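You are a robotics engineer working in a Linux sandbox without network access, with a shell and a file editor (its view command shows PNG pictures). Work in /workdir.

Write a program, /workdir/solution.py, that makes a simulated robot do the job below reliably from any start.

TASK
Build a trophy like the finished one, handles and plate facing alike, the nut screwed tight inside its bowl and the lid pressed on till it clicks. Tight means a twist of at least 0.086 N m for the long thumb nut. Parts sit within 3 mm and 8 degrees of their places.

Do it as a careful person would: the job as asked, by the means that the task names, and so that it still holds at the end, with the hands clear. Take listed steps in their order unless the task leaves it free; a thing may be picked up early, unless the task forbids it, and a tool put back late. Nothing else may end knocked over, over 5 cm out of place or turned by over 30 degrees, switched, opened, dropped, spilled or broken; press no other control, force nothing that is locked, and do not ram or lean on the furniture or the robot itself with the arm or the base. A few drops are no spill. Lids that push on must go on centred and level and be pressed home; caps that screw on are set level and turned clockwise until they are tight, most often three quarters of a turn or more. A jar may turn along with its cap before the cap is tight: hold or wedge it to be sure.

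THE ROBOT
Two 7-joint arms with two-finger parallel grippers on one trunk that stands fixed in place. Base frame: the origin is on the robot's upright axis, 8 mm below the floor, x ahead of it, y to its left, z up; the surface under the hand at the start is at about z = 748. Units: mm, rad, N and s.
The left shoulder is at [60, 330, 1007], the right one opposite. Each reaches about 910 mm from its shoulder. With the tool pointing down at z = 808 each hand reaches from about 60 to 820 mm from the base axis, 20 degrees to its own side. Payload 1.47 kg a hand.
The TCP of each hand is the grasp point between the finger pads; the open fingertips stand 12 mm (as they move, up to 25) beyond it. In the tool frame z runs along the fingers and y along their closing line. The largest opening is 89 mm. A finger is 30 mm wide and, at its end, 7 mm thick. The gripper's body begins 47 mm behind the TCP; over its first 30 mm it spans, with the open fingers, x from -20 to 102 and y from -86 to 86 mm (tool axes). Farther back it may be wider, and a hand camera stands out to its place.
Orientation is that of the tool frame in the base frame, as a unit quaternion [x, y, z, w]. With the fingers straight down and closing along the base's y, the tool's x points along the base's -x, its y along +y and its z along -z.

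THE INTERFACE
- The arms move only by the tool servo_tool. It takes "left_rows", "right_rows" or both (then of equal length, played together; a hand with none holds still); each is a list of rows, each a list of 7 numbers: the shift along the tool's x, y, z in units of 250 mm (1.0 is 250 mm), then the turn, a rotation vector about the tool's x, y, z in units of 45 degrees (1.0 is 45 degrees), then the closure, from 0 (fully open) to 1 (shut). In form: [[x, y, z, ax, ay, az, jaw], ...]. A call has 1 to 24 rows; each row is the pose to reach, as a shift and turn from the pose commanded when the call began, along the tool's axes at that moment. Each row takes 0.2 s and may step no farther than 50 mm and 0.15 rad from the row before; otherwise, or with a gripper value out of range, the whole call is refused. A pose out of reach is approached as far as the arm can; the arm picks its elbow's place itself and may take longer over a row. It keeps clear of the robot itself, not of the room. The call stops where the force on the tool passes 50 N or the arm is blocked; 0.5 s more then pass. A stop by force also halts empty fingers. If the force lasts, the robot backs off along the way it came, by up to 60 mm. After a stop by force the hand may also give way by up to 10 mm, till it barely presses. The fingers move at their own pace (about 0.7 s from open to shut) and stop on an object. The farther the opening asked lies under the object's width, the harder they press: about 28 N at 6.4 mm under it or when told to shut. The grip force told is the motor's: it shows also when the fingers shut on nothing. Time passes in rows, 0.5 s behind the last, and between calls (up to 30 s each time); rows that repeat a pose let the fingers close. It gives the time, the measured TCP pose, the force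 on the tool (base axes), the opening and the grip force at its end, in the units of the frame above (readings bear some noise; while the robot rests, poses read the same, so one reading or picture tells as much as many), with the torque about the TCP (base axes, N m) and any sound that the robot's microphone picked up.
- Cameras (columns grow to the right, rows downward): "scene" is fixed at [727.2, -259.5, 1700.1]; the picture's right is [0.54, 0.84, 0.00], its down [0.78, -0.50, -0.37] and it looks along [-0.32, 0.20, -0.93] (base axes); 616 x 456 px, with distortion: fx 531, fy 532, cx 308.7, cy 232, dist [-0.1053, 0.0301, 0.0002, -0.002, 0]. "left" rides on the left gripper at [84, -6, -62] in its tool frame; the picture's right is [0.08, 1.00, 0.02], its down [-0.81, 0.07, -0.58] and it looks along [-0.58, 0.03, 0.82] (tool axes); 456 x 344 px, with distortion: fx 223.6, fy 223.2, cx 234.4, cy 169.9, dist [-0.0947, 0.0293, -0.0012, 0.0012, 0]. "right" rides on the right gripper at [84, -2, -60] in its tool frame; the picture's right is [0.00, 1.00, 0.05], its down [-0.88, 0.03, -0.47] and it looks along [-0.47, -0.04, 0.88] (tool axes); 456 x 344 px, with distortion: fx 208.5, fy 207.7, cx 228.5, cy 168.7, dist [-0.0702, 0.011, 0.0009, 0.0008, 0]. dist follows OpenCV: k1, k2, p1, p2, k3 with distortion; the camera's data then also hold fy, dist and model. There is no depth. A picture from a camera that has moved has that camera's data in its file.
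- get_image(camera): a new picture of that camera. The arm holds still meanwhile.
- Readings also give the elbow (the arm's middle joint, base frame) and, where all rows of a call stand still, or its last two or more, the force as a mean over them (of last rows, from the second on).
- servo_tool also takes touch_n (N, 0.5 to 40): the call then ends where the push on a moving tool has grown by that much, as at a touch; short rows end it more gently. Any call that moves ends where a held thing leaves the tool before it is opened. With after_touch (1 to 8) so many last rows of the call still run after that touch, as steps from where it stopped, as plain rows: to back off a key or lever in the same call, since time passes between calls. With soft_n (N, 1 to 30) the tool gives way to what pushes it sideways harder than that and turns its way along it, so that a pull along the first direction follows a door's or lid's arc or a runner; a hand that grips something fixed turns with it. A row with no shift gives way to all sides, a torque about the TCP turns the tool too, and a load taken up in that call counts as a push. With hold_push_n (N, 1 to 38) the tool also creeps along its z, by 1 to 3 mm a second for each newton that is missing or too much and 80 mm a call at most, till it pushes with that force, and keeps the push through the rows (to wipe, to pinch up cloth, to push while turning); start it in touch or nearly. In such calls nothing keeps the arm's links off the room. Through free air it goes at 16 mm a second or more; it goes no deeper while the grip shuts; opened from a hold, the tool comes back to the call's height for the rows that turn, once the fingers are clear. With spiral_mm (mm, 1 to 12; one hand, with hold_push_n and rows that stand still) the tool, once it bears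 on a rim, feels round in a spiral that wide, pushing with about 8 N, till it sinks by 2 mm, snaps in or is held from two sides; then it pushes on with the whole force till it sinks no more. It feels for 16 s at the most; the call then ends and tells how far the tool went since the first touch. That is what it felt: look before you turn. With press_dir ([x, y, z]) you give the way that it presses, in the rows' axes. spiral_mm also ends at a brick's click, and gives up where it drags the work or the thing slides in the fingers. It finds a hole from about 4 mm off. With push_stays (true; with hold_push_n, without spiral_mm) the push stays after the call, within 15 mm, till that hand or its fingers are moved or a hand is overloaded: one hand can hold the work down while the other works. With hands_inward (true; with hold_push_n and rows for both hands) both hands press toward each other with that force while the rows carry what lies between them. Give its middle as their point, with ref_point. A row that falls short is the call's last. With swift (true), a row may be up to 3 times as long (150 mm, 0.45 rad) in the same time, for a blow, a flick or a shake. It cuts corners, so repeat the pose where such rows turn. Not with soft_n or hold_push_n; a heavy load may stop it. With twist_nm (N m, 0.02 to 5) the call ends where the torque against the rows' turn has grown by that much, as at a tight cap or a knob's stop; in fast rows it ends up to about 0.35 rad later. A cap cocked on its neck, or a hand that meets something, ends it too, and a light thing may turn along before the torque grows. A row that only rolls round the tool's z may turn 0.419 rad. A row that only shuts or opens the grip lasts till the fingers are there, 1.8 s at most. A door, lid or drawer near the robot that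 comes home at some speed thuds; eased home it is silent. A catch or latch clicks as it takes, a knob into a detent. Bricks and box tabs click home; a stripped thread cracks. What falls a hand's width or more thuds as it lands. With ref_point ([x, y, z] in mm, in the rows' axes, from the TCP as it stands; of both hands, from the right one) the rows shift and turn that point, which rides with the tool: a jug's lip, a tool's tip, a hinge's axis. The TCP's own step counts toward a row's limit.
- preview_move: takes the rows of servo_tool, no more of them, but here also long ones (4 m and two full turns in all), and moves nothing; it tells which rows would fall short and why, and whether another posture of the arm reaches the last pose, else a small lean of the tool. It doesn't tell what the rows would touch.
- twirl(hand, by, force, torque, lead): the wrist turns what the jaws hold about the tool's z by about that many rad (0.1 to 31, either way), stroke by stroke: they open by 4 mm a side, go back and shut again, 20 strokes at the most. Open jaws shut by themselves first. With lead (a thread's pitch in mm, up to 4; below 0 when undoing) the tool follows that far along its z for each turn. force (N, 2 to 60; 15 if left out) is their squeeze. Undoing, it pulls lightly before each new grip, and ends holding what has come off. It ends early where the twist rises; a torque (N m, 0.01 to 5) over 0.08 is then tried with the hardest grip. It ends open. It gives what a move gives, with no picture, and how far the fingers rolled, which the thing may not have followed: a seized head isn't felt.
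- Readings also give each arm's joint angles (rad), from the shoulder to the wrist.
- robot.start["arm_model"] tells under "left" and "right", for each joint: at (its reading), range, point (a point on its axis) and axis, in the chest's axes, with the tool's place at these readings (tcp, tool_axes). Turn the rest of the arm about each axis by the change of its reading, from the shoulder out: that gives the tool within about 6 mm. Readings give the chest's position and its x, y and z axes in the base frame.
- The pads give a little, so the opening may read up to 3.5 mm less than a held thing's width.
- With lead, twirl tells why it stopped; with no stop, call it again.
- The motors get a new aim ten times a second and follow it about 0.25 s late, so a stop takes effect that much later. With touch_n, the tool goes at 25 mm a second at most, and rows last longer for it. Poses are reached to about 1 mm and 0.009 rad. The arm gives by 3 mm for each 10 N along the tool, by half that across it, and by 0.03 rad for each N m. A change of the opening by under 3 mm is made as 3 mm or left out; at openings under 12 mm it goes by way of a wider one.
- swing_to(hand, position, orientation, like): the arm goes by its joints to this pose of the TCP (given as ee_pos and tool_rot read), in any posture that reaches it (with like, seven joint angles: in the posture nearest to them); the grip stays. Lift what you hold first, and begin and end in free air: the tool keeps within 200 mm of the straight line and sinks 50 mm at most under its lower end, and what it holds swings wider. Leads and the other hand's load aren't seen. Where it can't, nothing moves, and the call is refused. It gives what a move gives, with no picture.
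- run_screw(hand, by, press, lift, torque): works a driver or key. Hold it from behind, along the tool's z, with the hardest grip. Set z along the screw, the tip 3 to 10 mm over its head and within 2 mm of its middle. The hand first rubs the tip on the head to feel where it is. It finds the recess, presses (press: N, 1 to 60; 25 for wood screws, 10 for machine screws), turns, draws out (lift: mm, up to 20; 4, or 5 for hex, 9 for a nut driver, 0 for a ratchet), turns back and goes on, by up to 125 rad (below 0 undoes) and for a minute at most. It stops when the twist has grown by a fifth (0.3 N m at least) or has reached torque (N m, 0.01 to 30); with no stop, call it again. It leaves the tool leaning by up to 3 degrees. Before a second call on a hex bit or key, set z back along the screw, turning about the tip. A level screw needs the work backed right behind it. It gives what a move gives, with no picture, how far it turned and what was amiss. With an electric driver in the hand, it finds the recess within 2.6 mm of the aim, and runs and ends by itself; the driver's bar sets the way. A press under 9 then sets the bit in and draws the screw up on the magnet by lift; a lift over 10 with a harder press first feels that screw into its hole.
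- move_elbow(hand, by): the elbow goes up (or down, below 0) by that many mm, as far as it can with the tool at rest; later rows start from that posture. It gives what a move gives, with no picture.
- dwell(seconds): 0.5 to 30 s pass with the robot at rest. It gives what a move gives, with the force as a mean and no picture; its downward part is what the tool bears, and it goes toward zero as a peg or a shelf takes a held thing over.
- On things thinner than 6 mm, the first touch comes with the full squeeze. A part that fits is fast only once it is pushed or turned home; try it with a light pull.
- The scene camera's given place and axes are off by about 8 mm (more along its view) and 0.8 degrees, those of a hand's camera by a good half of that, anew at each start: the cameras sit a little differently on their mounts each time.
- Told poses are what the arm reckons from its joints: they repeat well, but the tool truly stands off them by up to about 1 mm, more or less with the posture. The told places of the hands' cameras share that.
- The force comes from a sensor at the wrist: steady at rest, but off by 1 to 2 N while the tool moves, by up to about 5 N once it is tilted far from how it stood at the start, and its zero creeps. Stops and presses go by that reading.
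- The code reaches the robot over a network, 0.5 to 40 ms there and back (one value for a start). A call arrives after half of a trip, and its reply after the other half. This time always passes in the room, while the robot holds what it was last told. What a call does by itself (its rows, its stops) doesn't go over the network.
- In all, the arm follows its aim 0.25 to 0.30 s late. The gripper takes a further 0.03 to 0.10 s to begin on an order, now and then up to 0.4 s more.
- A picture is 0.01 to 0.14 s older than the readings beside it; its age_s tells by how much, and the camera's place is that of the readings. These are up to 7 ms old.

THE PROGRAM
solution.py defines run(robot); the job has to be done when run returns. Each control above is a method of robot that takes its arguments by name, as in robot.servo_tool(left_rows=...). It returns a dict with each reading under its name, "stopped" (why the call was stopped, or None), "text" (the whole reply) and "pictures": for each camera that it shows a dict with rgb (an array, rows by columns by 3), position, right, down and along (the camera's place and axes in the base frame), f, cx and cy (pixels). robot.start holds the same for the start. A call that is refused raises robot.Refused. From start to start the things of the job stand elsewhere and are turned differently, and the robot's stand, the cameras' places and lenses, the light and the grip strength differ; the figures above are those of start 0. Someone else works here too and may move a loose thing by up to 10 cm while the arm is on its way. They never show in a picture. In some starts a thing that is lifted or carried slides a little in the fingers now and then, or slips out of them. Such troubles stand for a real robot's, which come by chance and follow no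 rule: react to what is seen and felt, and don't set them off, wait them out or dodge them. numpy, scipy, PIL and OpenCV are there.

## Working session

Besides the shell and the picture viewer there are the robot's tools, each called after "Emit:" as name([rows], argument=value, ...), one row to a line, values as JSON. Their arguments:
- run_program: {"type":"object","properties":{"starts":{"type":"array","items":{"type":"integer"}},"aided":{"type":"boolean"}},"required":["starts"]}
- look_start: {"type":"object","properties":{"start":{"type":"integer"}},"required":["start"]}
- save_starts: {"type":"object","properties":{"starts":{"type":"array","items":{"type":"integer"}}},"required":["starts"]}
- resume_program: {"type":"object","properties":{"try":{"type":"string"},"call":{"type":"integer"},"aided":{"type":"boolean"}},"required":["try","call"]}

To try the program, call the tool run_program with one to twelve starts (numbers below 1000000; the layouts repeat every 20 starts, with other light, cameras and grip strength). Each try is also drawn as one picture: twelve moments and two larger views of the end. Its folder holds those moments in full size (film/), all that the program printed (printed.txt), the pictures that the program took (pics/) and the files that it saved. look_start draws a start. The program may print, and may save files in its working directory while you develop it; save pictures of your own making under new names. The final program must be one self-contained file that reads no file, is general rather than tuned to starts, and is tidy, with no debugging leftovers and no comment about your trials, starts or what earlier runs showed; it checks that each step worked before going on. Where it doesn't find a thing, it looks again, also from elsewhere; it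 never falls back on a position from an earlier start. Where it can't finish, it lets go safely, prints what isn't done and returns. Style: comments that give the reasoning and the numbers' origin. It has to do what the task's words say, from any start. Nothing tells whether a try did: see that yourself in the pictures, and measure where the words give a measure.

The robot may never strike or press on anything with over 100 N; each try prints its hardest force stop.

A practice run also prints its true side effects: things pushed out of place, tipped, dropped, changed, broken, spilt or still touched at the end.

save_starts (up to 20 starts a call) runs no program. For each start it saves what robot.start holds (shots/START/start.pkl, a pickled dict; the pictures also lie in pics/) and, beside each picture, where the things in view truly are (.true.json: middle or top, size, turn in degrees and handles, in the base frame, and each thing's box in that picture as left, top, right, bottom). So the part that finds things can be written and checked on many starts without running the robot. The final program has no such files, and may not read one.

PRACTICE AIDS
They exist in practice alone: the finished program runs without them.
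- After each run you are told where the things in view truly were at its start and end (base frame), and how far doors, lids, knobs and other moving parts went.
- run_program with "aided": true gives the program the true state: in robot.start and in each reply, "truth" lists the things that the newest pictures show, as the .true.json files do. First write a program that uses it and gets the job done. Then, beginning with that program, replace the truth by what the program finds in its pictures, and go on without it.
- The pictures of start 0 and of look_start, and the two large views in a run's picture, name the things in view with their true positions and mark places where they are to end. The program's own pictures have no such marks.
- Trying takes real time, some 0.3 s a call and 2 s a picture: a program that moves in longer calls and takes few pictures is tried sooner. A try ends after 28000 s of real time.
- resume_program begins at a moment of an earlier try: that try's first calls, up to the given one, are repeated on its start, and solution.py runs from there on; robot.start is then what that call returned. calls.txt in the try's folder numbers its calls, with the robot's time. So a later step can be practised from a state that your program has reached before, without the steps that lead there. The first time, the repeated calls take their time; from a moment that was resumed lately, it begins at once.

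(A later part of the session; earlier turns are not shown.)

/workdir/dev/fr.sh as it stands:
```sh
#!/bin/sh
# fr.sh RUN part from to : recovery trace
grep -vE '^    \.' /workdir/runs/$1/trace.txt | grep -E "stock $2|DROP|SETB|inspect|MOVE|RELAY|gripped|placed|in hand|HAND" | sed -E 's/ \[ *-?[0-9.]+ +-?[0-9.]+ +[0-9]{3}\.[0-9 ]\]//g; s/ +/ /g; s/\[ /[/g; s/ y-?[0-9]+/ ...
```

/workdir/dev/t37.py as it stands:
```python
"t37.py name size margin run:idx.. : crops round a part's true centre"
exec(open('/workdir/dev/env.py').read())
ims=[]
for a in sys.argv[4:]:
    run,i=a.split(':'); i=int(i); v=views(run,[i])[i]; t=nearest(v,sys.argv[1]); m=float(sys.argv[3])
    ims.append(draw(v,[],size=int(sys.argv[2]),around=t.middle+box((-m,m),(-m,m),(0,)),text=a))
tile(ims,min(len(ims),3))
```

```bash
cd /workdir; for s in 93 29 57; do echo == $s; sh dev/fr.sh 026_start$s plate 5 30; done | cut -c1-120; awk '/in hand/{f=1} f' runs/026_start29/trace.txt | sed -E 's/ q\[[^]]*\]//; s/ +/ /g' | cut -c1-150 | grep -m1 -B8 "fell short"
```

```text
== 93
160 #26 placed <plate 0.06 t0 E[153.6 139.4 25.3] t0 dy-6>
165 #27 placed <plate 0.02 t0 E[152.6 139.4 25.3] t0 dy-3>
208 #39 stock plate <plate 0.56 t0 E[-0.7 -0.6 -0.7] t0 dy-1>
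250 #41 inspect [75.5 15. 37.5 16.8] <plate 0.56 t0 E[-0.7 -0.3 -0.7] t0 dy0>
250 #41 MOVE <plate 0.56 t0 E[-0.7 -0.3 -0.7] t0 dy0> left 17.99 0.00 19
269 #43 gripped 2.50 24.8
273 #43 DROP plate 0 18 90.00
275 #43 SETBACK dropped
319 #55 stock plate <plate 0.55 t0 E[-0.3 0.6 -0.7] t0 dy-0>
361 #57 inspect [73.4 23.5 32.8 14.3] <plate 0.58 t0 E[-1.2 1. -0.7] t0 dy0>
361 #57 MOVE <plate 0.58 t0 E[-1.2 1. -0.7] t0 dy0> left 17.99 0.00 19
380 #59 gripped 2.50 25.4
386 #60 in hand <plate 0.51 t0 E[-0.3 0.7 0.7] t1 dy-0> [-0. -0. -6.]
404 #61 placed <plate 0.48 t0 E[-0.6 1.4 -0.7] t1 dy-0>
== 29
109 #15 DROP plate 2 17 81.00
111 #15 SETBACK dropped
153 #27 stock plate <plate 0.66 t61 E[1.8 -1.1 -0.6] t71 dy-1>
199 #29 inspect [56. 16. 54. 5.5] <plate 0.66 t61 E[0.5 0.2 -0.6] t71 dy-3>
199 #29 RELAY left
238 #31 gripped 16.70 27.7
239 #31 SETBACK the plate wasn't between the jaws
281 #43 stock plate <plate 0.54 t0 E[1.3 -0.4 0.3] t0 dy-0>
327 #45 inspect [71.6 12.7 30.8 6.5] <plate 0.54 t0 E[0.2 -0.1 0.3] t0 dy-0>
327 #45 MOVE <plate 0.54 t0 E[0.2 -0.1 0.3] t0 dy-0> left 17.99 0.00 19
344 #47 gripped 2.40 24.2
351 #48 in hand <plate 0.70 t0 E[-0.5 -0.8 -0.1] t0 dy0> [-0.4 0.5 -0. ]
362 #49 in hand <plate 0.69 t1 E[0.3 0. -0.3] t0 dy0> [-0.4 0.4 -0. ]
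370 #50 in hand <plate 0.69 t0 E[-0.3 -0.5 0. ] t0 dy-0> [-0.4 0.4 -0. ]
383 #50 SETBACK the arm fell short of its aim
406 #51 placed <plate 0.09 t0 E[22.6 -138. 26.3] t0 dy31>
411 #52 placed <plate 0.07 t0 E[23.4 -137.6 26.3] t0 dy33>
454 #64 stock plate <plate 0.57 t0 E[1.1 -0.6 0.3] t0 dy0>
499 #66 inspect [70.4 11.3 30.6 3.7] <plate 0.55 t0 E[0.5 0.1 0.3] t0 dy0>
499 #66 MOVE <plate 0.55 t0 E[0.5 0.1 0.3] t0 dy0> left 17.01 0.00 19
519 #68 gripped 2.40 24.7
525 #69 in hand <plate 0.68 t0 E[-0.2 0.3 0.9] t0 dy1> [0. -0.1 -0. ]
532 #69 SETBACK the arm fell short of its aim
552 #70 placed <plate 0.08 t0 E[23.8 -141.4 26.3] t0 dy26>
557 #71 placed <plate 0.10 t0 E[24.9 -140.4 26.3] t0 dy22>
598 #83 stock plate <plate 0.55 t0 E[0.9 0.2 0.3] t0 dy-1>
== 57
101 #15 DROP plate 0 18 90.00
103 #15 SETBACK dropped
144 #27 stock plate <plate 0.86 t90 E[-0.2 -1.4 0.4] t90 dy103>
190 #29 inspect [54. 37.3 56. 74.9] <plate 0.86 t90 E[0.1 -0.2 0.4] t90 dy92>
190 #29 HAND OVER left 6.00 1.00 1.00
207 #31 gripped 72.40 27.5
208 #31 SETBACK the plate wasn't between the jaws
248 #43 stock plate <plate 0.86 t90 E[-0.4 -0.4 0.4] t90 dy-164>
293 #45 inspect [54. 36.6 56. 73.4] <plate 0.86 t90 E[-0.3 0.4 0.4] t90 dy70>
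293 #45 HAND OVER left 5.74 1.00 1.00
311 #47 gripped 72.40 28.1
312 #47 SETBACK the plate wasn't between the jaws
353 #59 stock plate <plate 0.86 t90 E[-0.7 -0.8 0.4] t90 dy137>
397 #61 inspect [54. 39.2 56. 74.7] <plate 0.86 t90 E[-0.6 -0.2 0.4] t90 dy102>
397 #61 HAND OVER left 6.00 1.00 1.00
415 #63 gripped 72.40 27.9
416 #63 SETBACK the plate wasn't between the jaws
456 #75 stock plate <plate 0.86 t90 E[-0.2 -0.2 0.4] t90 dy101>
500 #77 inspect [54. 39.8 56. 75. ] <plate 0.86 t90 E[0.3 0.7 0.4] t90 dy123>
500 #77 HAND OVER left 6.00 1.00 1.00
520 #79 gripped 72.40 27.5
521 #79 SETBACK the plate wasn't between the jaws
561 #91 stock plate <plate 0.85 t90 E[0.1 -0. 0.4] t90 dy-156>
605 #93 inspect [54. 40.9 56. 74.4] <plate 0.85 t90 E[0.5 0.6 0.4] t90 dy80>
605 #93 HAND OVER left 5.42 1.00 1.00
622 #95 gripped 72.40 27.4
 . 371.6 l [600.7 16.9 834.5] e[-0.9 0.3 0.7] r7 F[ 0.2 0.2 -0.1] w2.4 
 . 374.4 l [601. 16.7 820.5] e[-0.6 0.1 1.7] r7 F[-0.3 -0.2 2.1] w2.4 ['touch_n'] 
 . 375.4 l [600.6 16.9 819.7] e[-1. 0.3 16.9] r7 F[-0.6 0.5 0.1] w2.4 ['touch_n'] ['stopped in row 2 (left hand): the force on the tool changed by as 
 . 377.8 l [600.9 16.6 807.6] e[-0.7 -0. 4.8] r5 F[-2.9 2. 7.7] w2.4 ['touch_n'] 
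 . 379.2 l [600.8 16.8 807.6] e[-0.8 0.2 4.8] r3 F[-0.3 0.4 0.7] w2.4 ['touch_n'] ['stopped in row 3 (left hand): the force on the tool changed by as 
 . 380.4 l [601. 16.7 807.6] e[0.1 0.1 4.8] r5 F[-3.9 3.1 9. ] w2.4 ['touch_n'] 
 . 381.5 l [601. 16.6 807.4] e[0.1 0. 4.6] r5 F[-6.6 5. 15.5] w2.4 ['touch_n'] 
 . 382.7 l [601.2 16.5 807.3] e[ 0.3 -0.1 4.5] r6 F[-9.8 6.8 21.6] w2.9 ['touch_n'] 
383 #50 SETBACK the arm fell short of its aim
```

```bash
cd /workdir && export OMP_NUM_THREADS=1 OPENBLAS_NUM_THREADS=1; awk '/^351 #48 base/{f=1} /^370/{f=0} f' runs/026_start29/trace.txt | sed -E 's/ q\[[^]]*\]//; s/ +/ /g' | cut -c1-120; python3 dev/t37.py plate 360 40 026_start57:28 026_start57:29 026_start57:31 026_start29:28 026_start29:29 026_start29:31
```

```text
351 #48 base <base 0.68 [570.2 -12.3 808.7] y-226 t0 E[ 1.2 -0.3 0.7] t0 dy-0> 
 . 351.9 l [602.2 16.9 833.8] e[ 0.4 0.1 -0. ] r3 F[ 0. 0. -0.1] w2.4 
 . 354.7 l [602.1 16.6 821.4] e[ 0.3 -0.2 2.6] r1 F[-1.5 1. 3.2] w2.4 ['touch_n'] 
 . 355.7 l [602.1 16.6 821.3] e[ 0.3 -0.2 2.5] r3 F[-4. 2.4 8.1] w2.4 ['touch_n'] 
 . 356.6 l [601.8 16.6 821.2] e[ 0. -0.2 2.4] r4 F[-3.8 2.5 10.3] w2.9 ['touch_n'] 
 . 357.6 l [601.6 16.6 821. ] e[-0.2 -0.2 18.2] r4 F[-0.6 0.3 0.2] w2.4 ['touch_n'] ['stopped in row 2 (left hand): the 
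 . 359.4 l [601.6 16.7 820.9] e[-0.2 -0.1 18.1] r4 F[-0.8 0.2 0.1] w2.4 ['touch_n'] ['stopped in row 6 (left hand): the 
359 #48 seated [-0.2 -0.1 13.1] True
 . 361.5 l [601.5 17.2 858.9] e[-0.3 0.4 0.1] r6 F[ 0.2 0.1 -0.2] w2.4 
362 #49 expected <plate 0.00 [601.7 16.6 830.7] y-227 t1 E[ 0.7 -0.4 -0.3] t0 dy0>
362 #49 in hand <plate 0.69 [601.3 17. 830.7] y-227 t1 E[ 0.3 0. -0.3] t0 dy0> [-0.4 0.4 -0. ]
362 #49 base <base 0.65 [570. -12.4 808.7] y-227 t0 E[ 1. -0.4 0.7] t0 dy-1> 
 . 362.8 l [601.4 17.2 833.6] e[-0.2 0.4 -0.2] r7 F[0.2 0.2 0.1] w2.4 
 . 365.5 l [601.1 16.3 820.7] e[-0.5 -0.5 1.9] r7 F[-1. 0.2 2.6] w2.4 ['touch_n'] 
 . 366.6 l [600.8 16.5 820.5] e[-0.8 -0.3 17.7] r7 F[-0.5 0.4 0.5] w2.4 ['touch_n'] ['stopped in row 3 (left hand): the 
 . 368.2 l [600.6 16.9 819.7] e[-1. 0.1 16.9] r7 F[-0.5 0.7 -0.1] w2.4 ['touch_n'] ['stopped in row 6 (left hand): the f
368 #49 seated [-1. 0.1 11.9] True
 . 370.4 l [601.1 16.8 859.4] e[-0.5 0. 0.6] r7 F[ 0.2 0.1 -0.3] w2.4 
```

View /workdir/view/s.png

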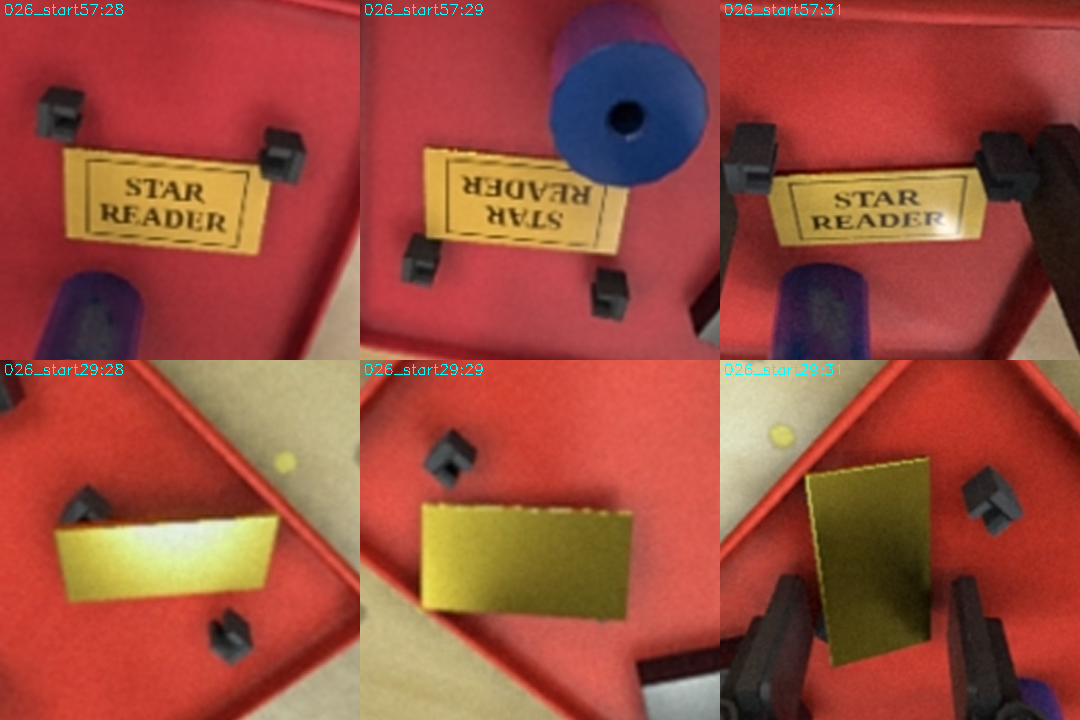

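```bash
cd /workdir && wc -l dev/p*.py && cat dev/build.sh dev/final.sh
```

```text
  305 dev/p1_geom.py
  278 dev/p2_vision.py
  207 dev/p3_find.py
  235 dev/p4_arm.py
  239 dev/p5_plan.py
  502 dev/p6_task.py
 1766 total
#!/bin/sh
cd /workdir; cat dev/p[0-9]_*.py dev/trace.py > solution.py; python3 -c "import ast;ast.parse(open('solution.py').read())"
#!/bin/sh
cd /workdir; cat dev/p[0-9]_*.py | grep -vE '^\s*trace(_call)?\(' > solution.py; python3 -c "import ast;ast.parse(open('solution.py').read())"; grep -n trace solution.py; wc -l solution.py
```

```bash
cd /workdir && cat dev/p6_task.py
```

```text
# ----------------------------------------------------------------------- the job

# Where the left hand takes its pictures (x, y, yaw and tilt in degrees); the right mirrors it.
SURVEY = [(440, 470, 0, 30), (440, 250, 0, 30), (440, 30, 0, 30),
          (560, 120, -90, 10), (520, 200, -165, 10), (560, 330, 90, 10)]
# Later surveys add these, so as to see what was hidden or in glare.
ELSEWHERE = [(0, 0, 0, 0), (30, 50, 25, -10), (-20, -30, -10, -10)]
NUT_TRAVEL = 6.0           # from resting on the thread to tight: six turns of 1 mm
TIGHT = 0.12               # N m: the task's 0.086, and 0.03 for the wrist sensor's error
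ABOVE = 35.0               # from this far over the rod, the camera sees its tip past the part
TRIES = 12                 # for each part


def entry_height(name):
    """The height above the table at which a part's foot meets what guides it."""
    return {"plate": BASE_TOP + POST_HEIGHT, "lid": 162.0}.get(name, ROD_TOP)


def skew(part, seat):
    """By how much a part is turned out of its place."""
    turned = turn_of(inv(seat) @ part.pose)[2]
    return wrapped(turned, PERIOD[part.name]) if part.name in PERIOD else 0.0


class Builder:
    """Does the job step by step; done counts the PLACES that are filled."""

    def __init__(self, robot):
        self.arms = [Arm(robot, "left"), Arm(robot, "right")]
        self.bench, self.held, self.done = None, None, 0
        self.arrived = False                   # the next part may be on the trophy already
        self.last_held = pose()                # a part's pose when a hand last had it
        self.elsewhere = itertools.cycle(ELSEWHERE)
        self.sides = itertools.cycle(rad((0, 50, -50)))

    @property
    def clicked(self):
        return any(arm.heard_click for arm in self.arms)

    def count_done(self, done):
        """What is on the trophy counts as part of the base from then on."""
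        self.done, self.arrived = done, False
        self.bench.base.shape = Shape(SHAPES["base"].pieces + [
            moved(place, piece) for name, place in PLACES[:done] for piece in SHAPES[name].pieces
        ], spacing=3.5)
        for arm in self.arms:
            arm.heard_click = False

    # ---- looking

    def go(self, arm, at, opening=OPEN):
        """Takes an empty hand to a pose, with the other one out of its way."""
        for other in self.arms:
            if other is not arm:
                other.park()
        arm.travel(at, opening)

    def widest(self, at, least):
        """How far the jaws may open here, to give the camera a free view."""
        points = self.bench.obstacles()
        return max([least] + [width for width in (50, OPEN) if room(at, points, width, least) > 10])

    def survey(self):
        """Finds the base and all parts that are still needed, in twelve pictures."""
        fingers, views, stops = [], [], np.add(SURVEY, next(self.elsewhere))
        for arm in self.arms:
            pictures = []
            for x, y, yaw, tilt in stops:
                self.go(arm, tool_pose((x, arm.side * y, CRUISE), arm.side * rad(yaw), rad(tilt)))
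                pictures.append(arm.picture())
            views += [View(picture, arm, OPEN) for picture in pictures]
            # In the mean of all pictures only the fingers stay sharp.
            mean = np.uint8(np.mean([picture["rgb"] for picture in pictures], 0))
            fingers.append(View(dict(pictures[0], rgb=mean), arm, OPEN))
        if self.bench is None:
            self.bench = Bench(fingers, views)
        else:
            names = [name for name, _ in PLACES[self.done:]]
            self.bench.find_trays(views, np.zeros(1))
            self.bench.take_stock(views, names, fell_at=self.last_held[:3, 3])
        self.bench.map_surface(views)
        trace("SURVEY", self.bench.table, *self.bench.trays, self.bench.base)

    def look_at(self, point, bearing, distance=170):
        """A picture of a point from about 60 degrees above it, and from about this side."""
        points = self.bench.obstacles()
        arms = sorted(self.arms, key=lambda arm: norm(arm.aim[:3, 3] - point))
        for slack, farther, arm, (yaw, tilt) in itertools.product(
                rad((0, 20, -20, 40, -40)), (0, 40, 90), arms, rad([(0, 0), (180, 60)])):
            at = tool_pose(0, bearing + slack + yaw, tilt)
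            at[:3, 3] = point - moved(at @ arm.mount, (distance + farther) * Z)
            if at[2, 3] > self.bench.table + 70 and room(at, points) > 15 and arm.reaches(at):
                self.go(arm, at)
                return arm.view()
        raise Setback("no camera can get near")

    def lose(self, part, why):
        self.bench.forget(part.name)
        raise Setback(f"the {part.name} {why}")

    def confirm(self, part, views, earlier=()):
        """Corrects a part's pose by closer pictures, or counts it as lost if it isn't there."""
        others, give = self.bench.others(part), SEATED if earlier else RESTING
        probe = fit(Thing(part.name, part.pose), views, give, (8, 6, 4, 3, 2), others)
        trace("confirm", probe, probe.share)
        if probe.share < 0.33:                 # 0.45 to 0.9 if it is there, about 0.2 if not
            self.lose(part, "isn't where it was")
        part.pose = fit(part if earlier else probe, [*views, *earlier], others=others).pose

    def inspect(self, part):
        """Looks at both sides of the plate, or both ends of a lying nut, to tell its way round."""
        mark, axis, flips = (lettering, X, (X, Y, Z)) if part.name == "plate" else (bore, Y, (X,))
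        bearing = heading(part.pose[:3, :3] @ axis)
        views = [self.look_at(part.middle, bearing + side) for side in rad((-90, 90))]
        self.confirm(part, views)
        ways = [part.pose] + [part.pose @ part.half_turn(flip) for flip in flips]
        # A plate mostly topples about its length: hidden lines still run the way that they did.
        marks = [mark(views, at) + 0.01 * at[:3, 0] @ self.last_held[:3, 0] for at in ways]
        part.pose = ways[np.argmax(marks)]
        trace("inspect", np.array(marks) * 100, part)
        if part.name == "plate" and max(marks) < 0.5:
            self.lose(part, "can't be read")
        return views

    def hold_of(self, part, move, view):
        """How the part really sits in the fingers. One picture hardly tells a slide from a
        shift aside, so it takes the least of both that explains the picture."""
        gripped, ratings = view.tool @ inv(move.hold), {}
        trace("expected", Thing(part.name, gripped))
        closing, axis = view.tool[:3, 1], gripped[:3, 2]
        for slide in np.arange(-0.7 * SLIDE, 1.5 * SLIDE):
            slid = raised(gripped, -slide)
            probe = fit(Thing(part.name, slid), [view], HELD, (4, 3, 2, 2), [self.bench.base],
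                        np.c_[np.cross(closing, axis), closing, axis])
            shift = norm((probe.pose - slid)[:2, 3])
            ratings[probe] = probe.support - 0.07 * shift - 0.05 * (slide != 0)
        part.pose = max(ratings, key=ratings.get).pose
        trace("in hand", max(ratings, key=ratings.get), (part.pose - gripped)[:3, 3])
        return inv(part.pose) @ view.tool

    def find_base(self, view, part):
        """Refines the base's pose, or takes a new one if it has clearly been pushed."""
        base = self.bench.base
        pushed = fit(copy.copy(base), [view], RESTING, (8, 6, 6, 4, 3, 2, 2), [part])
        probe = fit(copy.copy(base), [view], KNOWN, (6, 4, 3, 2, 2), [part])
        level = view.tool[2, 2] > -0.4         # such a hand may hide nearly all of the trophy
        if pushed.support > probe.support + 0.08 and not level:
            probe = pushed
        trace("base", probe, "PUSHED" * (probe is pushed))
        if probe.support > 0.35:
            base.pose = probe.pose
        elif not level:
            self.lose(base, "isn't where it was")

    def on_trophy(self, name, place, view=None):
        """The part as a picture shows it in its place, turned whichever way, or None."""
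        base = self.bench.base
        part = Thing(name, base.pose @ place)
        view = view or self.look_at(part.middle, heading(-base.pose[:3, 1]) + next(self.sides), 200)
        self.find_base(view, part)
        if name == "plate":                    # its slot leaves it no turn
            fit(part, [view], SEATED, others=[base])
        else:
            part = fit_turned(name, part.pose, [view], SEATED, [base])
        trace("placed", part)
        off = norm((part.pose - base.pose @ place)[:3, 3])
        return part if part.support > SEEN and off < 3 else None

    # ---- handling

    def grasp(self, part, move, lift, views=()):
        """Comes down on a part and shuts the jaws on it, looking twice on the way."""
        arm = move.arm
        above = raised(part.pose @ move.hold, lift)
        self.go(arm, above, self.widest(above, move.opening))
        self.confirm(part, [arm.view()], views)
        take, arm.opening, self.last_held = part.pose @ move.hold, move.opening, part.pose
        arm.follow([arm.aim, raised(take, lift)])
        if arm.lower(take[2, 3], 4) and arm.aim[2, 3] > take[2, 3] + 1.5:
            tips = box((-10, 10), np.multiply((-1, 1), arm.width / 2 + 4), (fingertip(arm.width),))
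            self.bench.felt.append(moved(arm.aim, tips))
            raise Setback(f"the hand met something on its way to the {part.name}")
        self.confirm(part, [arm.view()], views)
        self.shut_on(part, arm, move.width)

    def shut_on(self, part, arm, width):
        opening = arm.opening
        arm.set_jaws(0)
        trace("gripped", arm.width, arm.read("finger_force"))
        if abs(arm.width - width) > min(4.5, width / 2):       # the pads give by up to 3.5
            arm.set_jaws(opening)
            self.lose(part, "wasn't between the jaws")

    def pick(self, part, move, lift, views):
        self.grasp(part, move, lift, views)
        self.held = part, move, part.pose, lift
        move.arm.follow([raised(move.arm.aim, 15)], 5)         # slowly off a peg
        move.arm.follow([raised(move.arm.aim, lift - 15)], 15)

    def let_go(self, move, rise):
        move.arm.set_jaws(max(move.width + 8, 14))
        self.held, self.last_held = None, move.arm.aim @ inv(move.hold)
        move.arm.follow([raised(move.arm.aim, rise)], 15)

    def set_down(self, part, move, rest, rise):
        move.arm.follow(carrying_way(self.bench, part, move, raised(rest @ move.hold, rise)), 30)
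        move.arm.lower((rest @ move.hold)[2, 3] - 3, 3)
        part.pose = rest
        self.let_go(move, rise)

    def thread(self, part, move, place):
        """Carries the held part over its place, feels it onto the rod or into the slot,
        and lowers it until it bears."""
        arm, base = move.arm, self.bench.base
        entry = entry_height(part.name) - place[2, 3]
        planned = base.pose @ place @ move.twin @ move.hold
        arm.follow(carrying_way(self.bench, part, move, raised(planned, entry + ABOVE)), 30)
        self.arrived = True
        for _ in range(3):
            view = arm.view()
            hold = self.hold_of(part, move, view)
            self.find_base(view, part)
            seat = base.pose @ place @ move.twin @ hold
            lowest = min(seat[2, 3], planned[2, 3])
            arm.follow([raised(seat, entry + SLIDE)], 10)
            push = FIRM if part.name == "plate" else LIGHT
            if not arm.lower(lowest + max(entry - 5, 2.5), 1.5, push) or self.feel_in(arm, seat):
                bears = arm.lower(lowest - 5, 3)
                if bears and arm.aim[2, 3] > seat[2, 3] + 3:
                    bears = arm.lower(lowest - 5, 2, FIRM)
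                trace("seated", (arm.tool - seat)[:3, 3], bears)
                if arm.width < 1:
                    raise Setback(f"the {part.name} slipped out")
                if not bears and self.done > 1:
                    self.count_done(self.done - 1)
                    raise Setback(f"nothing bears the {part.name}")
                # The plate can also go down outside its posts, 6 mm across from the slot.
                _, across, high = (arm.aim - seat)[:3, 3] @ base.pose[:3, :3]
                if high < SLIDE and abs(across) < 3.5:
                    return
            arm.follow([raised(arm.aim, planned[2, 3] + entry + ABOVE - arm.aim[2, 3])], 5)
        raise Setback(f"the {part.name} doesn't go down to its place")

    @staticmethod
    def feel_in(arm, seat):
        """After an early touch, finds the way in by a spiral; returns whether the part is in.
        One that has slid in the fingers may be in already, and then can't go sideways."""
        touch, eased = arm.aim[2, 3], raised(arm.aim, 1.5)
        trace("CAUGHT", touch - seat[2, 3])
        if touch < seat[2, 3] + SLIDE:
            arm.follow([eased])
            inside = arm.follow([eased @ pose(5 * Y)], 0.5, touch_n=3)
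            trace("sideways", inside, (arm.tool - eased)[:3, 3], arm.read("ft_force"))
            arm.follow([eased])
            if inside:
                return True
        arm.push_down(5, [arm.aim] * 3, spiral_mm=4)
        trace("spiral", (arm.tool - seat)[:3, 3])
        return arm.aim[2, 3] < touch - 2

    def mount(self, part, move, place):
        """Puts the held part on the trophy. Returns it as it is then seen there, or None."""
        arm = move.arm
        self.thread(part, move, place)
        from_above = arm.aim[2, 2] < -0.8
        if part.name == "lid" and from_above:
            self.press_lid(arm)
        clear = self.bench.table + entry_height(part.name) + ABOVE + move.hold[2, 3]
        self.let_go(move, clear - arm.aim[2, 3])
        if part.name == "plate" or not from_above:       # this camera would see it badly
            return self.on_trophy(part.name, place)
        arm.set_jaws(self.widest(arm.aim, arm.opening))
        return self.on_trophy(part.name, place, arm.view())

    def press_lid(self, arm):
        """Presses no harder than it takes; such catches need up to about 35 N."""
        for force in (12, 20, 28, 38):
            arm.push_down(force, [arm.aim] * 8)
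            if self.clicked:
                trace("SNAP", force)
                return
        arm.follow([arm.aim])
        arm.heard_click = arm.follow([raised(arm.aim, 10)], 1, touch_n=4)   # it holds anyway
        if not self.clicked:
            raise Setback("the lid didn't click")

    def straighten(self, part, seat):
        """Turns a part on the rod until it faces the right way."""
        goal = part.pose @ turn(-skew(part, seat) * Z)
        for move in moves(self.bench, self.arms, part, part.pose, HOVER, goal, HOVER)[:1]:
            self.grasp(part, move, HOVER)
            straight = part.pose @ turn(-skew(part, seat) * Z) @ inv(part.pose) @ move.arm.aim
            move.arm.follow([straight], 2)
            self.let_go(move, HOVER)

    def tighten(self, nut, place):
        """Screws the nut down from above, and feels whether it has reached the bowl's floor."""
        base, grip = self.bench.base, grips(nut, nut.pose)[0]
        options = stances(self.bench, self.arms, nut, nut.pose, grip, 25, (16,))
        if not options:
            raise Setback("no hand reaches the nut from above")
        arm = max(options, key=lambda arm: options[arm].merit)
        hold = options[arm].twin @ grip.hold
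        self.go(arm, arm.within_reach(raised(nut.pose @ hold, 45)))
        self.find_base(arm.view(), nut)
        home = base.pose @ place @ hold
        gap = self.gap_under_nut(arm, home)
        arm.set_jaws(grip.width + 18)
        arm.lower(home[2, 3] + gap, 4)
        self.shut_on(nut, arm, grip.width)
        arm.push_down(4, [arm.aim] * 5)        # so that the thread catches
        stiff = arm.twirl(max(gap, 0) + 1.5, TIGHT)
        trace("twirled", arm.reading["stopped"], (arm.tool - home)[:3, 3])
        home[:3, :3] = tool_pose(0, heading(arm.aim[:3, 0]))[:3, :3]      # the wrist has rolled
        gap = self.gap_under_nut(arm, home)
        if stiff and gap > NUT_TRAVEL / 2:
            arm.set_jaws(grip.width + 18)
            arm.lower(home[2, 3] + gap, 4)
            arm.twirl(min(gap - NUT_TRAVEL, 0) - 0.5, 2 * TIGHT)
            arm.set_jaws(grip.width + 18)
            raise Setback("the nut jammed on its thread")
        if not stiff:
            raise Setback("the nut isn't tight yet")

    @staticmethod
    def gap_under_nut(arm, home):
        """Touches the nut's top with shut fingers; home is the grip on a nut that is down."""
        top = raised(home, SHAPES["nut"].corners[:, 2].max() - GRIPS["nut"][1])
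        above = raised(top, NUT_TRAVEL + 8)
        arm.follow([above], 10)
        arm.set_jaws(0)
        arm.lower(top[2, 3] - 5, 1.5)
        gap = arm.aim[2, 3] - top[2, 3] + fingertip(GRIPS["nut"][0]) - fingertip(0)
        trace("gap", gap)
        arm.follow([above], 10)
        return gap

    def slide_clear(self, part, arm, hook, shift):
        """Drags a flat part out of a tray's corner with a fingertip's corner in its hole."""
        above = raised(part.pose @ hook, HOVER)
        self.go(arm, above, self.widest(above, 0))
        self.confirm(part, [arm.view()])
        at, arm.opening = part.pose @ hook, 0
        arm.follow([arm.aim, raised(at, 40)])
        arm.lower(at[2, 3] - 6, 2.5)
        trace("hook", (arm.tool - at)[:3, 3])
        if abs(arm.aim[2, 3] - at[2, 3] + 2) < 3.5:            # the corner sinks in by 2 mm
            arm.push_down(5, between(arm.aim, pose(shift) @ arm.aim, 2))
        arm.follow([raised(arm.aim, HOVER)], 20)
        arm.set_jaws(self.widest(arm.aim, 0))
        steps = np.arange(-30.0, 31, 1.5)
        spots = part.pose[:3, 3] + shift / 2 + box(steps, steps, (0,))
        found = search(part.name, [arm.view()], spots, resting_poses(part.name),
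                       self.bench.others(part))
        if not found or found[0].support < SEEN:
            self.lose(part, "was lost from sight")
        trace("SLID", shift, found[0].middle - part.middle, found[0], *self.bench.trays)
        part.pose = found[0].pose

    def hand_over(self, part, views, give, offered, take, rest):
        """One hand holds the part out, and the other takes it by its top and stands it up."""
        giver, taker, at = give.arm, take.arm, offered @ take.hold
        trace("HAND OVER", giver.hand, give.merit, offered[2, 2], (offered @ give.hold)[2, 0], rest[:3, 3])
        self.pick(part, give, HOVER, views)
        giver.follow(carrying_way(self.bench, part, give, offered @ give.hold), 30)
        empty = taker
        try:
            taker.travel(backed(at), take.opening)
            taker.follow([backed(at, 20)], 20)
            taker.follow([at], 4, touch_n=LIGHT)
            self.shut_on(part, taker, take.width)
            self.held, empty = (part, take, rest, HOVER), giver
            giver.set_jaws(OPEN)
        finally:
            empty.follow([backed(empty.aim)], 20)
            empty.park()
        self.set_down(part, take, rest, HOVER)

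    def make_ready(self, part, goal, rise, views):
        """Gets a part that no one move can mount to a better spot, or the right way up."""
        scene = self.bench, self.arms, part
        if part.name in ("collar", "plinth") and (plan := sliding_plan(*scene)):
            self.slide_clear(part, *plan)
        elif part.name == "plate" and (plan := handing_plan(*scene)):
            self.hand_over(part, views, *plan)
        elif plan := relay_plan(*scene, goal, rise):
            move, rest = plan
            trace("RELAY", rest[:3, 3], move.arm.hand)
            self.pick(part, move, HOVER, views)
            self.set_down(part, move, rest @ move.twin, HOVER)
            if not part.upright and part.name != "nut":  # it may have settled some other way
                self.bench.forget(part.name)
        else:
            self.lose(part, "can't be gripped where it is")

    def bring_base_near(self):
        """Where no hand would get over the finished top with 10 mm to spare, takes the base
        by its rod and moves it 35 mm nearer, barely off the table."""
        base = self.bench.base
        top = moved(base.pose, ROD + 220 * Z)
        arm = min(self.arms, key=lambda arm: norm(arm.points[0] - top))
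        inward = unit((arm.points[0] - top) * (X + Y))
        if arm.posture(tool_pose(top - 10 * inward, heading(-inward))) is not None:
            return
        shifts = revolved([(35, 0)], 24)
        shift, gaps = roomiest_shift(self.bench, base, shifts[shifts @ inward > 22])
        rest = pose(shift) @ base.pose
        found = moves(self.bench, [arm], base, base.pose, 30, rest, 30)
        trace("NEARER", shift, gaps, len(found))
        if found and gaps[-1] > 2:
            self.grasp(base, found[0], 30)
            down = pose(shift) @ arm.aim       # its 9 N draw the arm down by 3 of the 7 mm
            for at in (raised(arm.aim, 7), raised(down, 7), down):
                arm.servo(between(arm.aim, at, 2))
            base.pose = rest
            self.let_go(found[0], 30)
            self.confirm(base, [arm.view()])

    def fetch(self, parts, place, lift):
        """Mounts whichever of these like parts is easiest to take, and returns it as it is
        then seen. Where one move can't do that, it only gets a part to a better spot."""
        bench, name, views = self.bench, parts[0].name, []
        if name == "plate" or (name == "nut" and not parts[0].upright):
            views = self.inspect(parts[0])
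        goal, rise = bench.base.pose @ place, entry_height(name) - place[2, 3] + ABOVE
        plans = [(move, part) for part in parts
                 for move in moves(bench, self.arms, part, part.pose, lift, goal, rise)[:1]]
        if not plans:
            self.make_ready(parts[0], goal, rise, views)
            return None
        move, part = max(plans, key=lambda plan: plan[0].merit)
        trace("MOVE", part, move.arm.hand, move.merit, np.degrees(np.arcsin(move.hold[2, 0])), move.opening)
        self.pick(part, move, lift, views)
        bench.parts = [other for other in bench.parts if other is not part]
        return self.mount(part, move, place)

    def advance(self):
        """Takes one step toward getting the next part onto the trophy."""
        name, place = PLACES[self.done]
        loose = raised(place, NUT_TRAVEL if name == "nut" else 0)
        if not self.arrived and not (self.bench and self.bench.named(name)):
            self.survey()
        if self.arrived or not self.bench.named(name):
            self.arrived = False
            part = self.on_trophy(name, loose) or self.on_trophy(name, place)
        else:
            if name not in ("nut", "lid"):     # till then the rod's tip stands free
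                self.bring_base_near()
            part = self.fetch(self.bench.named(name), loose, HOVER)
        if part is None:
            return
        self.arrived, seat = True, self.bench.base.pose @ place
        if name == "lid" and not self.clicked:
            self.fetch([part], place, ABOVE)
        elif name in ("plinth", "bowl") and abs(skew(part, seat)) > rad(4):
            self.straighten(part, seat)
        else:
            if name == "nut":
                self.tighten(part, place)
                trace("tight", self.on_trophy(*PLACES[-3]))
            self.count_done(self.done + 1)

    def free_hands(self):
        """After a setback: puts back what is still held, and lifts the hands clear."""
        if self.held:
            part, move, rest, lift = self.held
            arm = move.arm
            self.bench.forget(part.name)
            try:
                if arm.width > 1:
                    back = move._replace(postures=(arm.read("joint angles"), move.postures[0]))
                    self.set_down(part, back, rest, lift)
            except Setback:                    # the way back is barred: straight down, then
                if self.held and arm.width > 1:
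                    arm.lower(self.bench.table, 4)
                    self.let_go(move, HOVER)
            self.held, self.last_held = None, arm.aim @ inv(move.hold)
        for arm in self.arms:
            if arm.opening == 0 and arm.width > 1:       # still shut on something that rests
                arm.set_jaws(min(arm.width + 12, OPEN))
            if arm.aim[2, 3] < CRUISE - 15:
                arm.follow(arm.climb(arm.aim, CRUISE))


def run(robot):
    builder, tries = Builder(robot), collections.Counter()
    while builder.done < len(PLACES) and tries[builder.done] < TRIES:
        tries[builder.done] += 1
        try:
            builder.advance()
        except Setback as setback:
            print(f"Setback with the {PLACES[builder.done][0]}: {setback}")
            trace("SETBACK", setback)
            with contextlib.suppress(Setback):
                builder.free_hands()
    for arm in builder.arms:
        with contextlib.suppress(Setback):
            arm.park()
    if builder.done < len(PLACES):
        print("Not done, still to be fitted:", ", ".join(name for name, _ in PLACES[builder.done:]))
    else:
        print("The trophy is built: the nut is tight and the lid has clicked.")
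```

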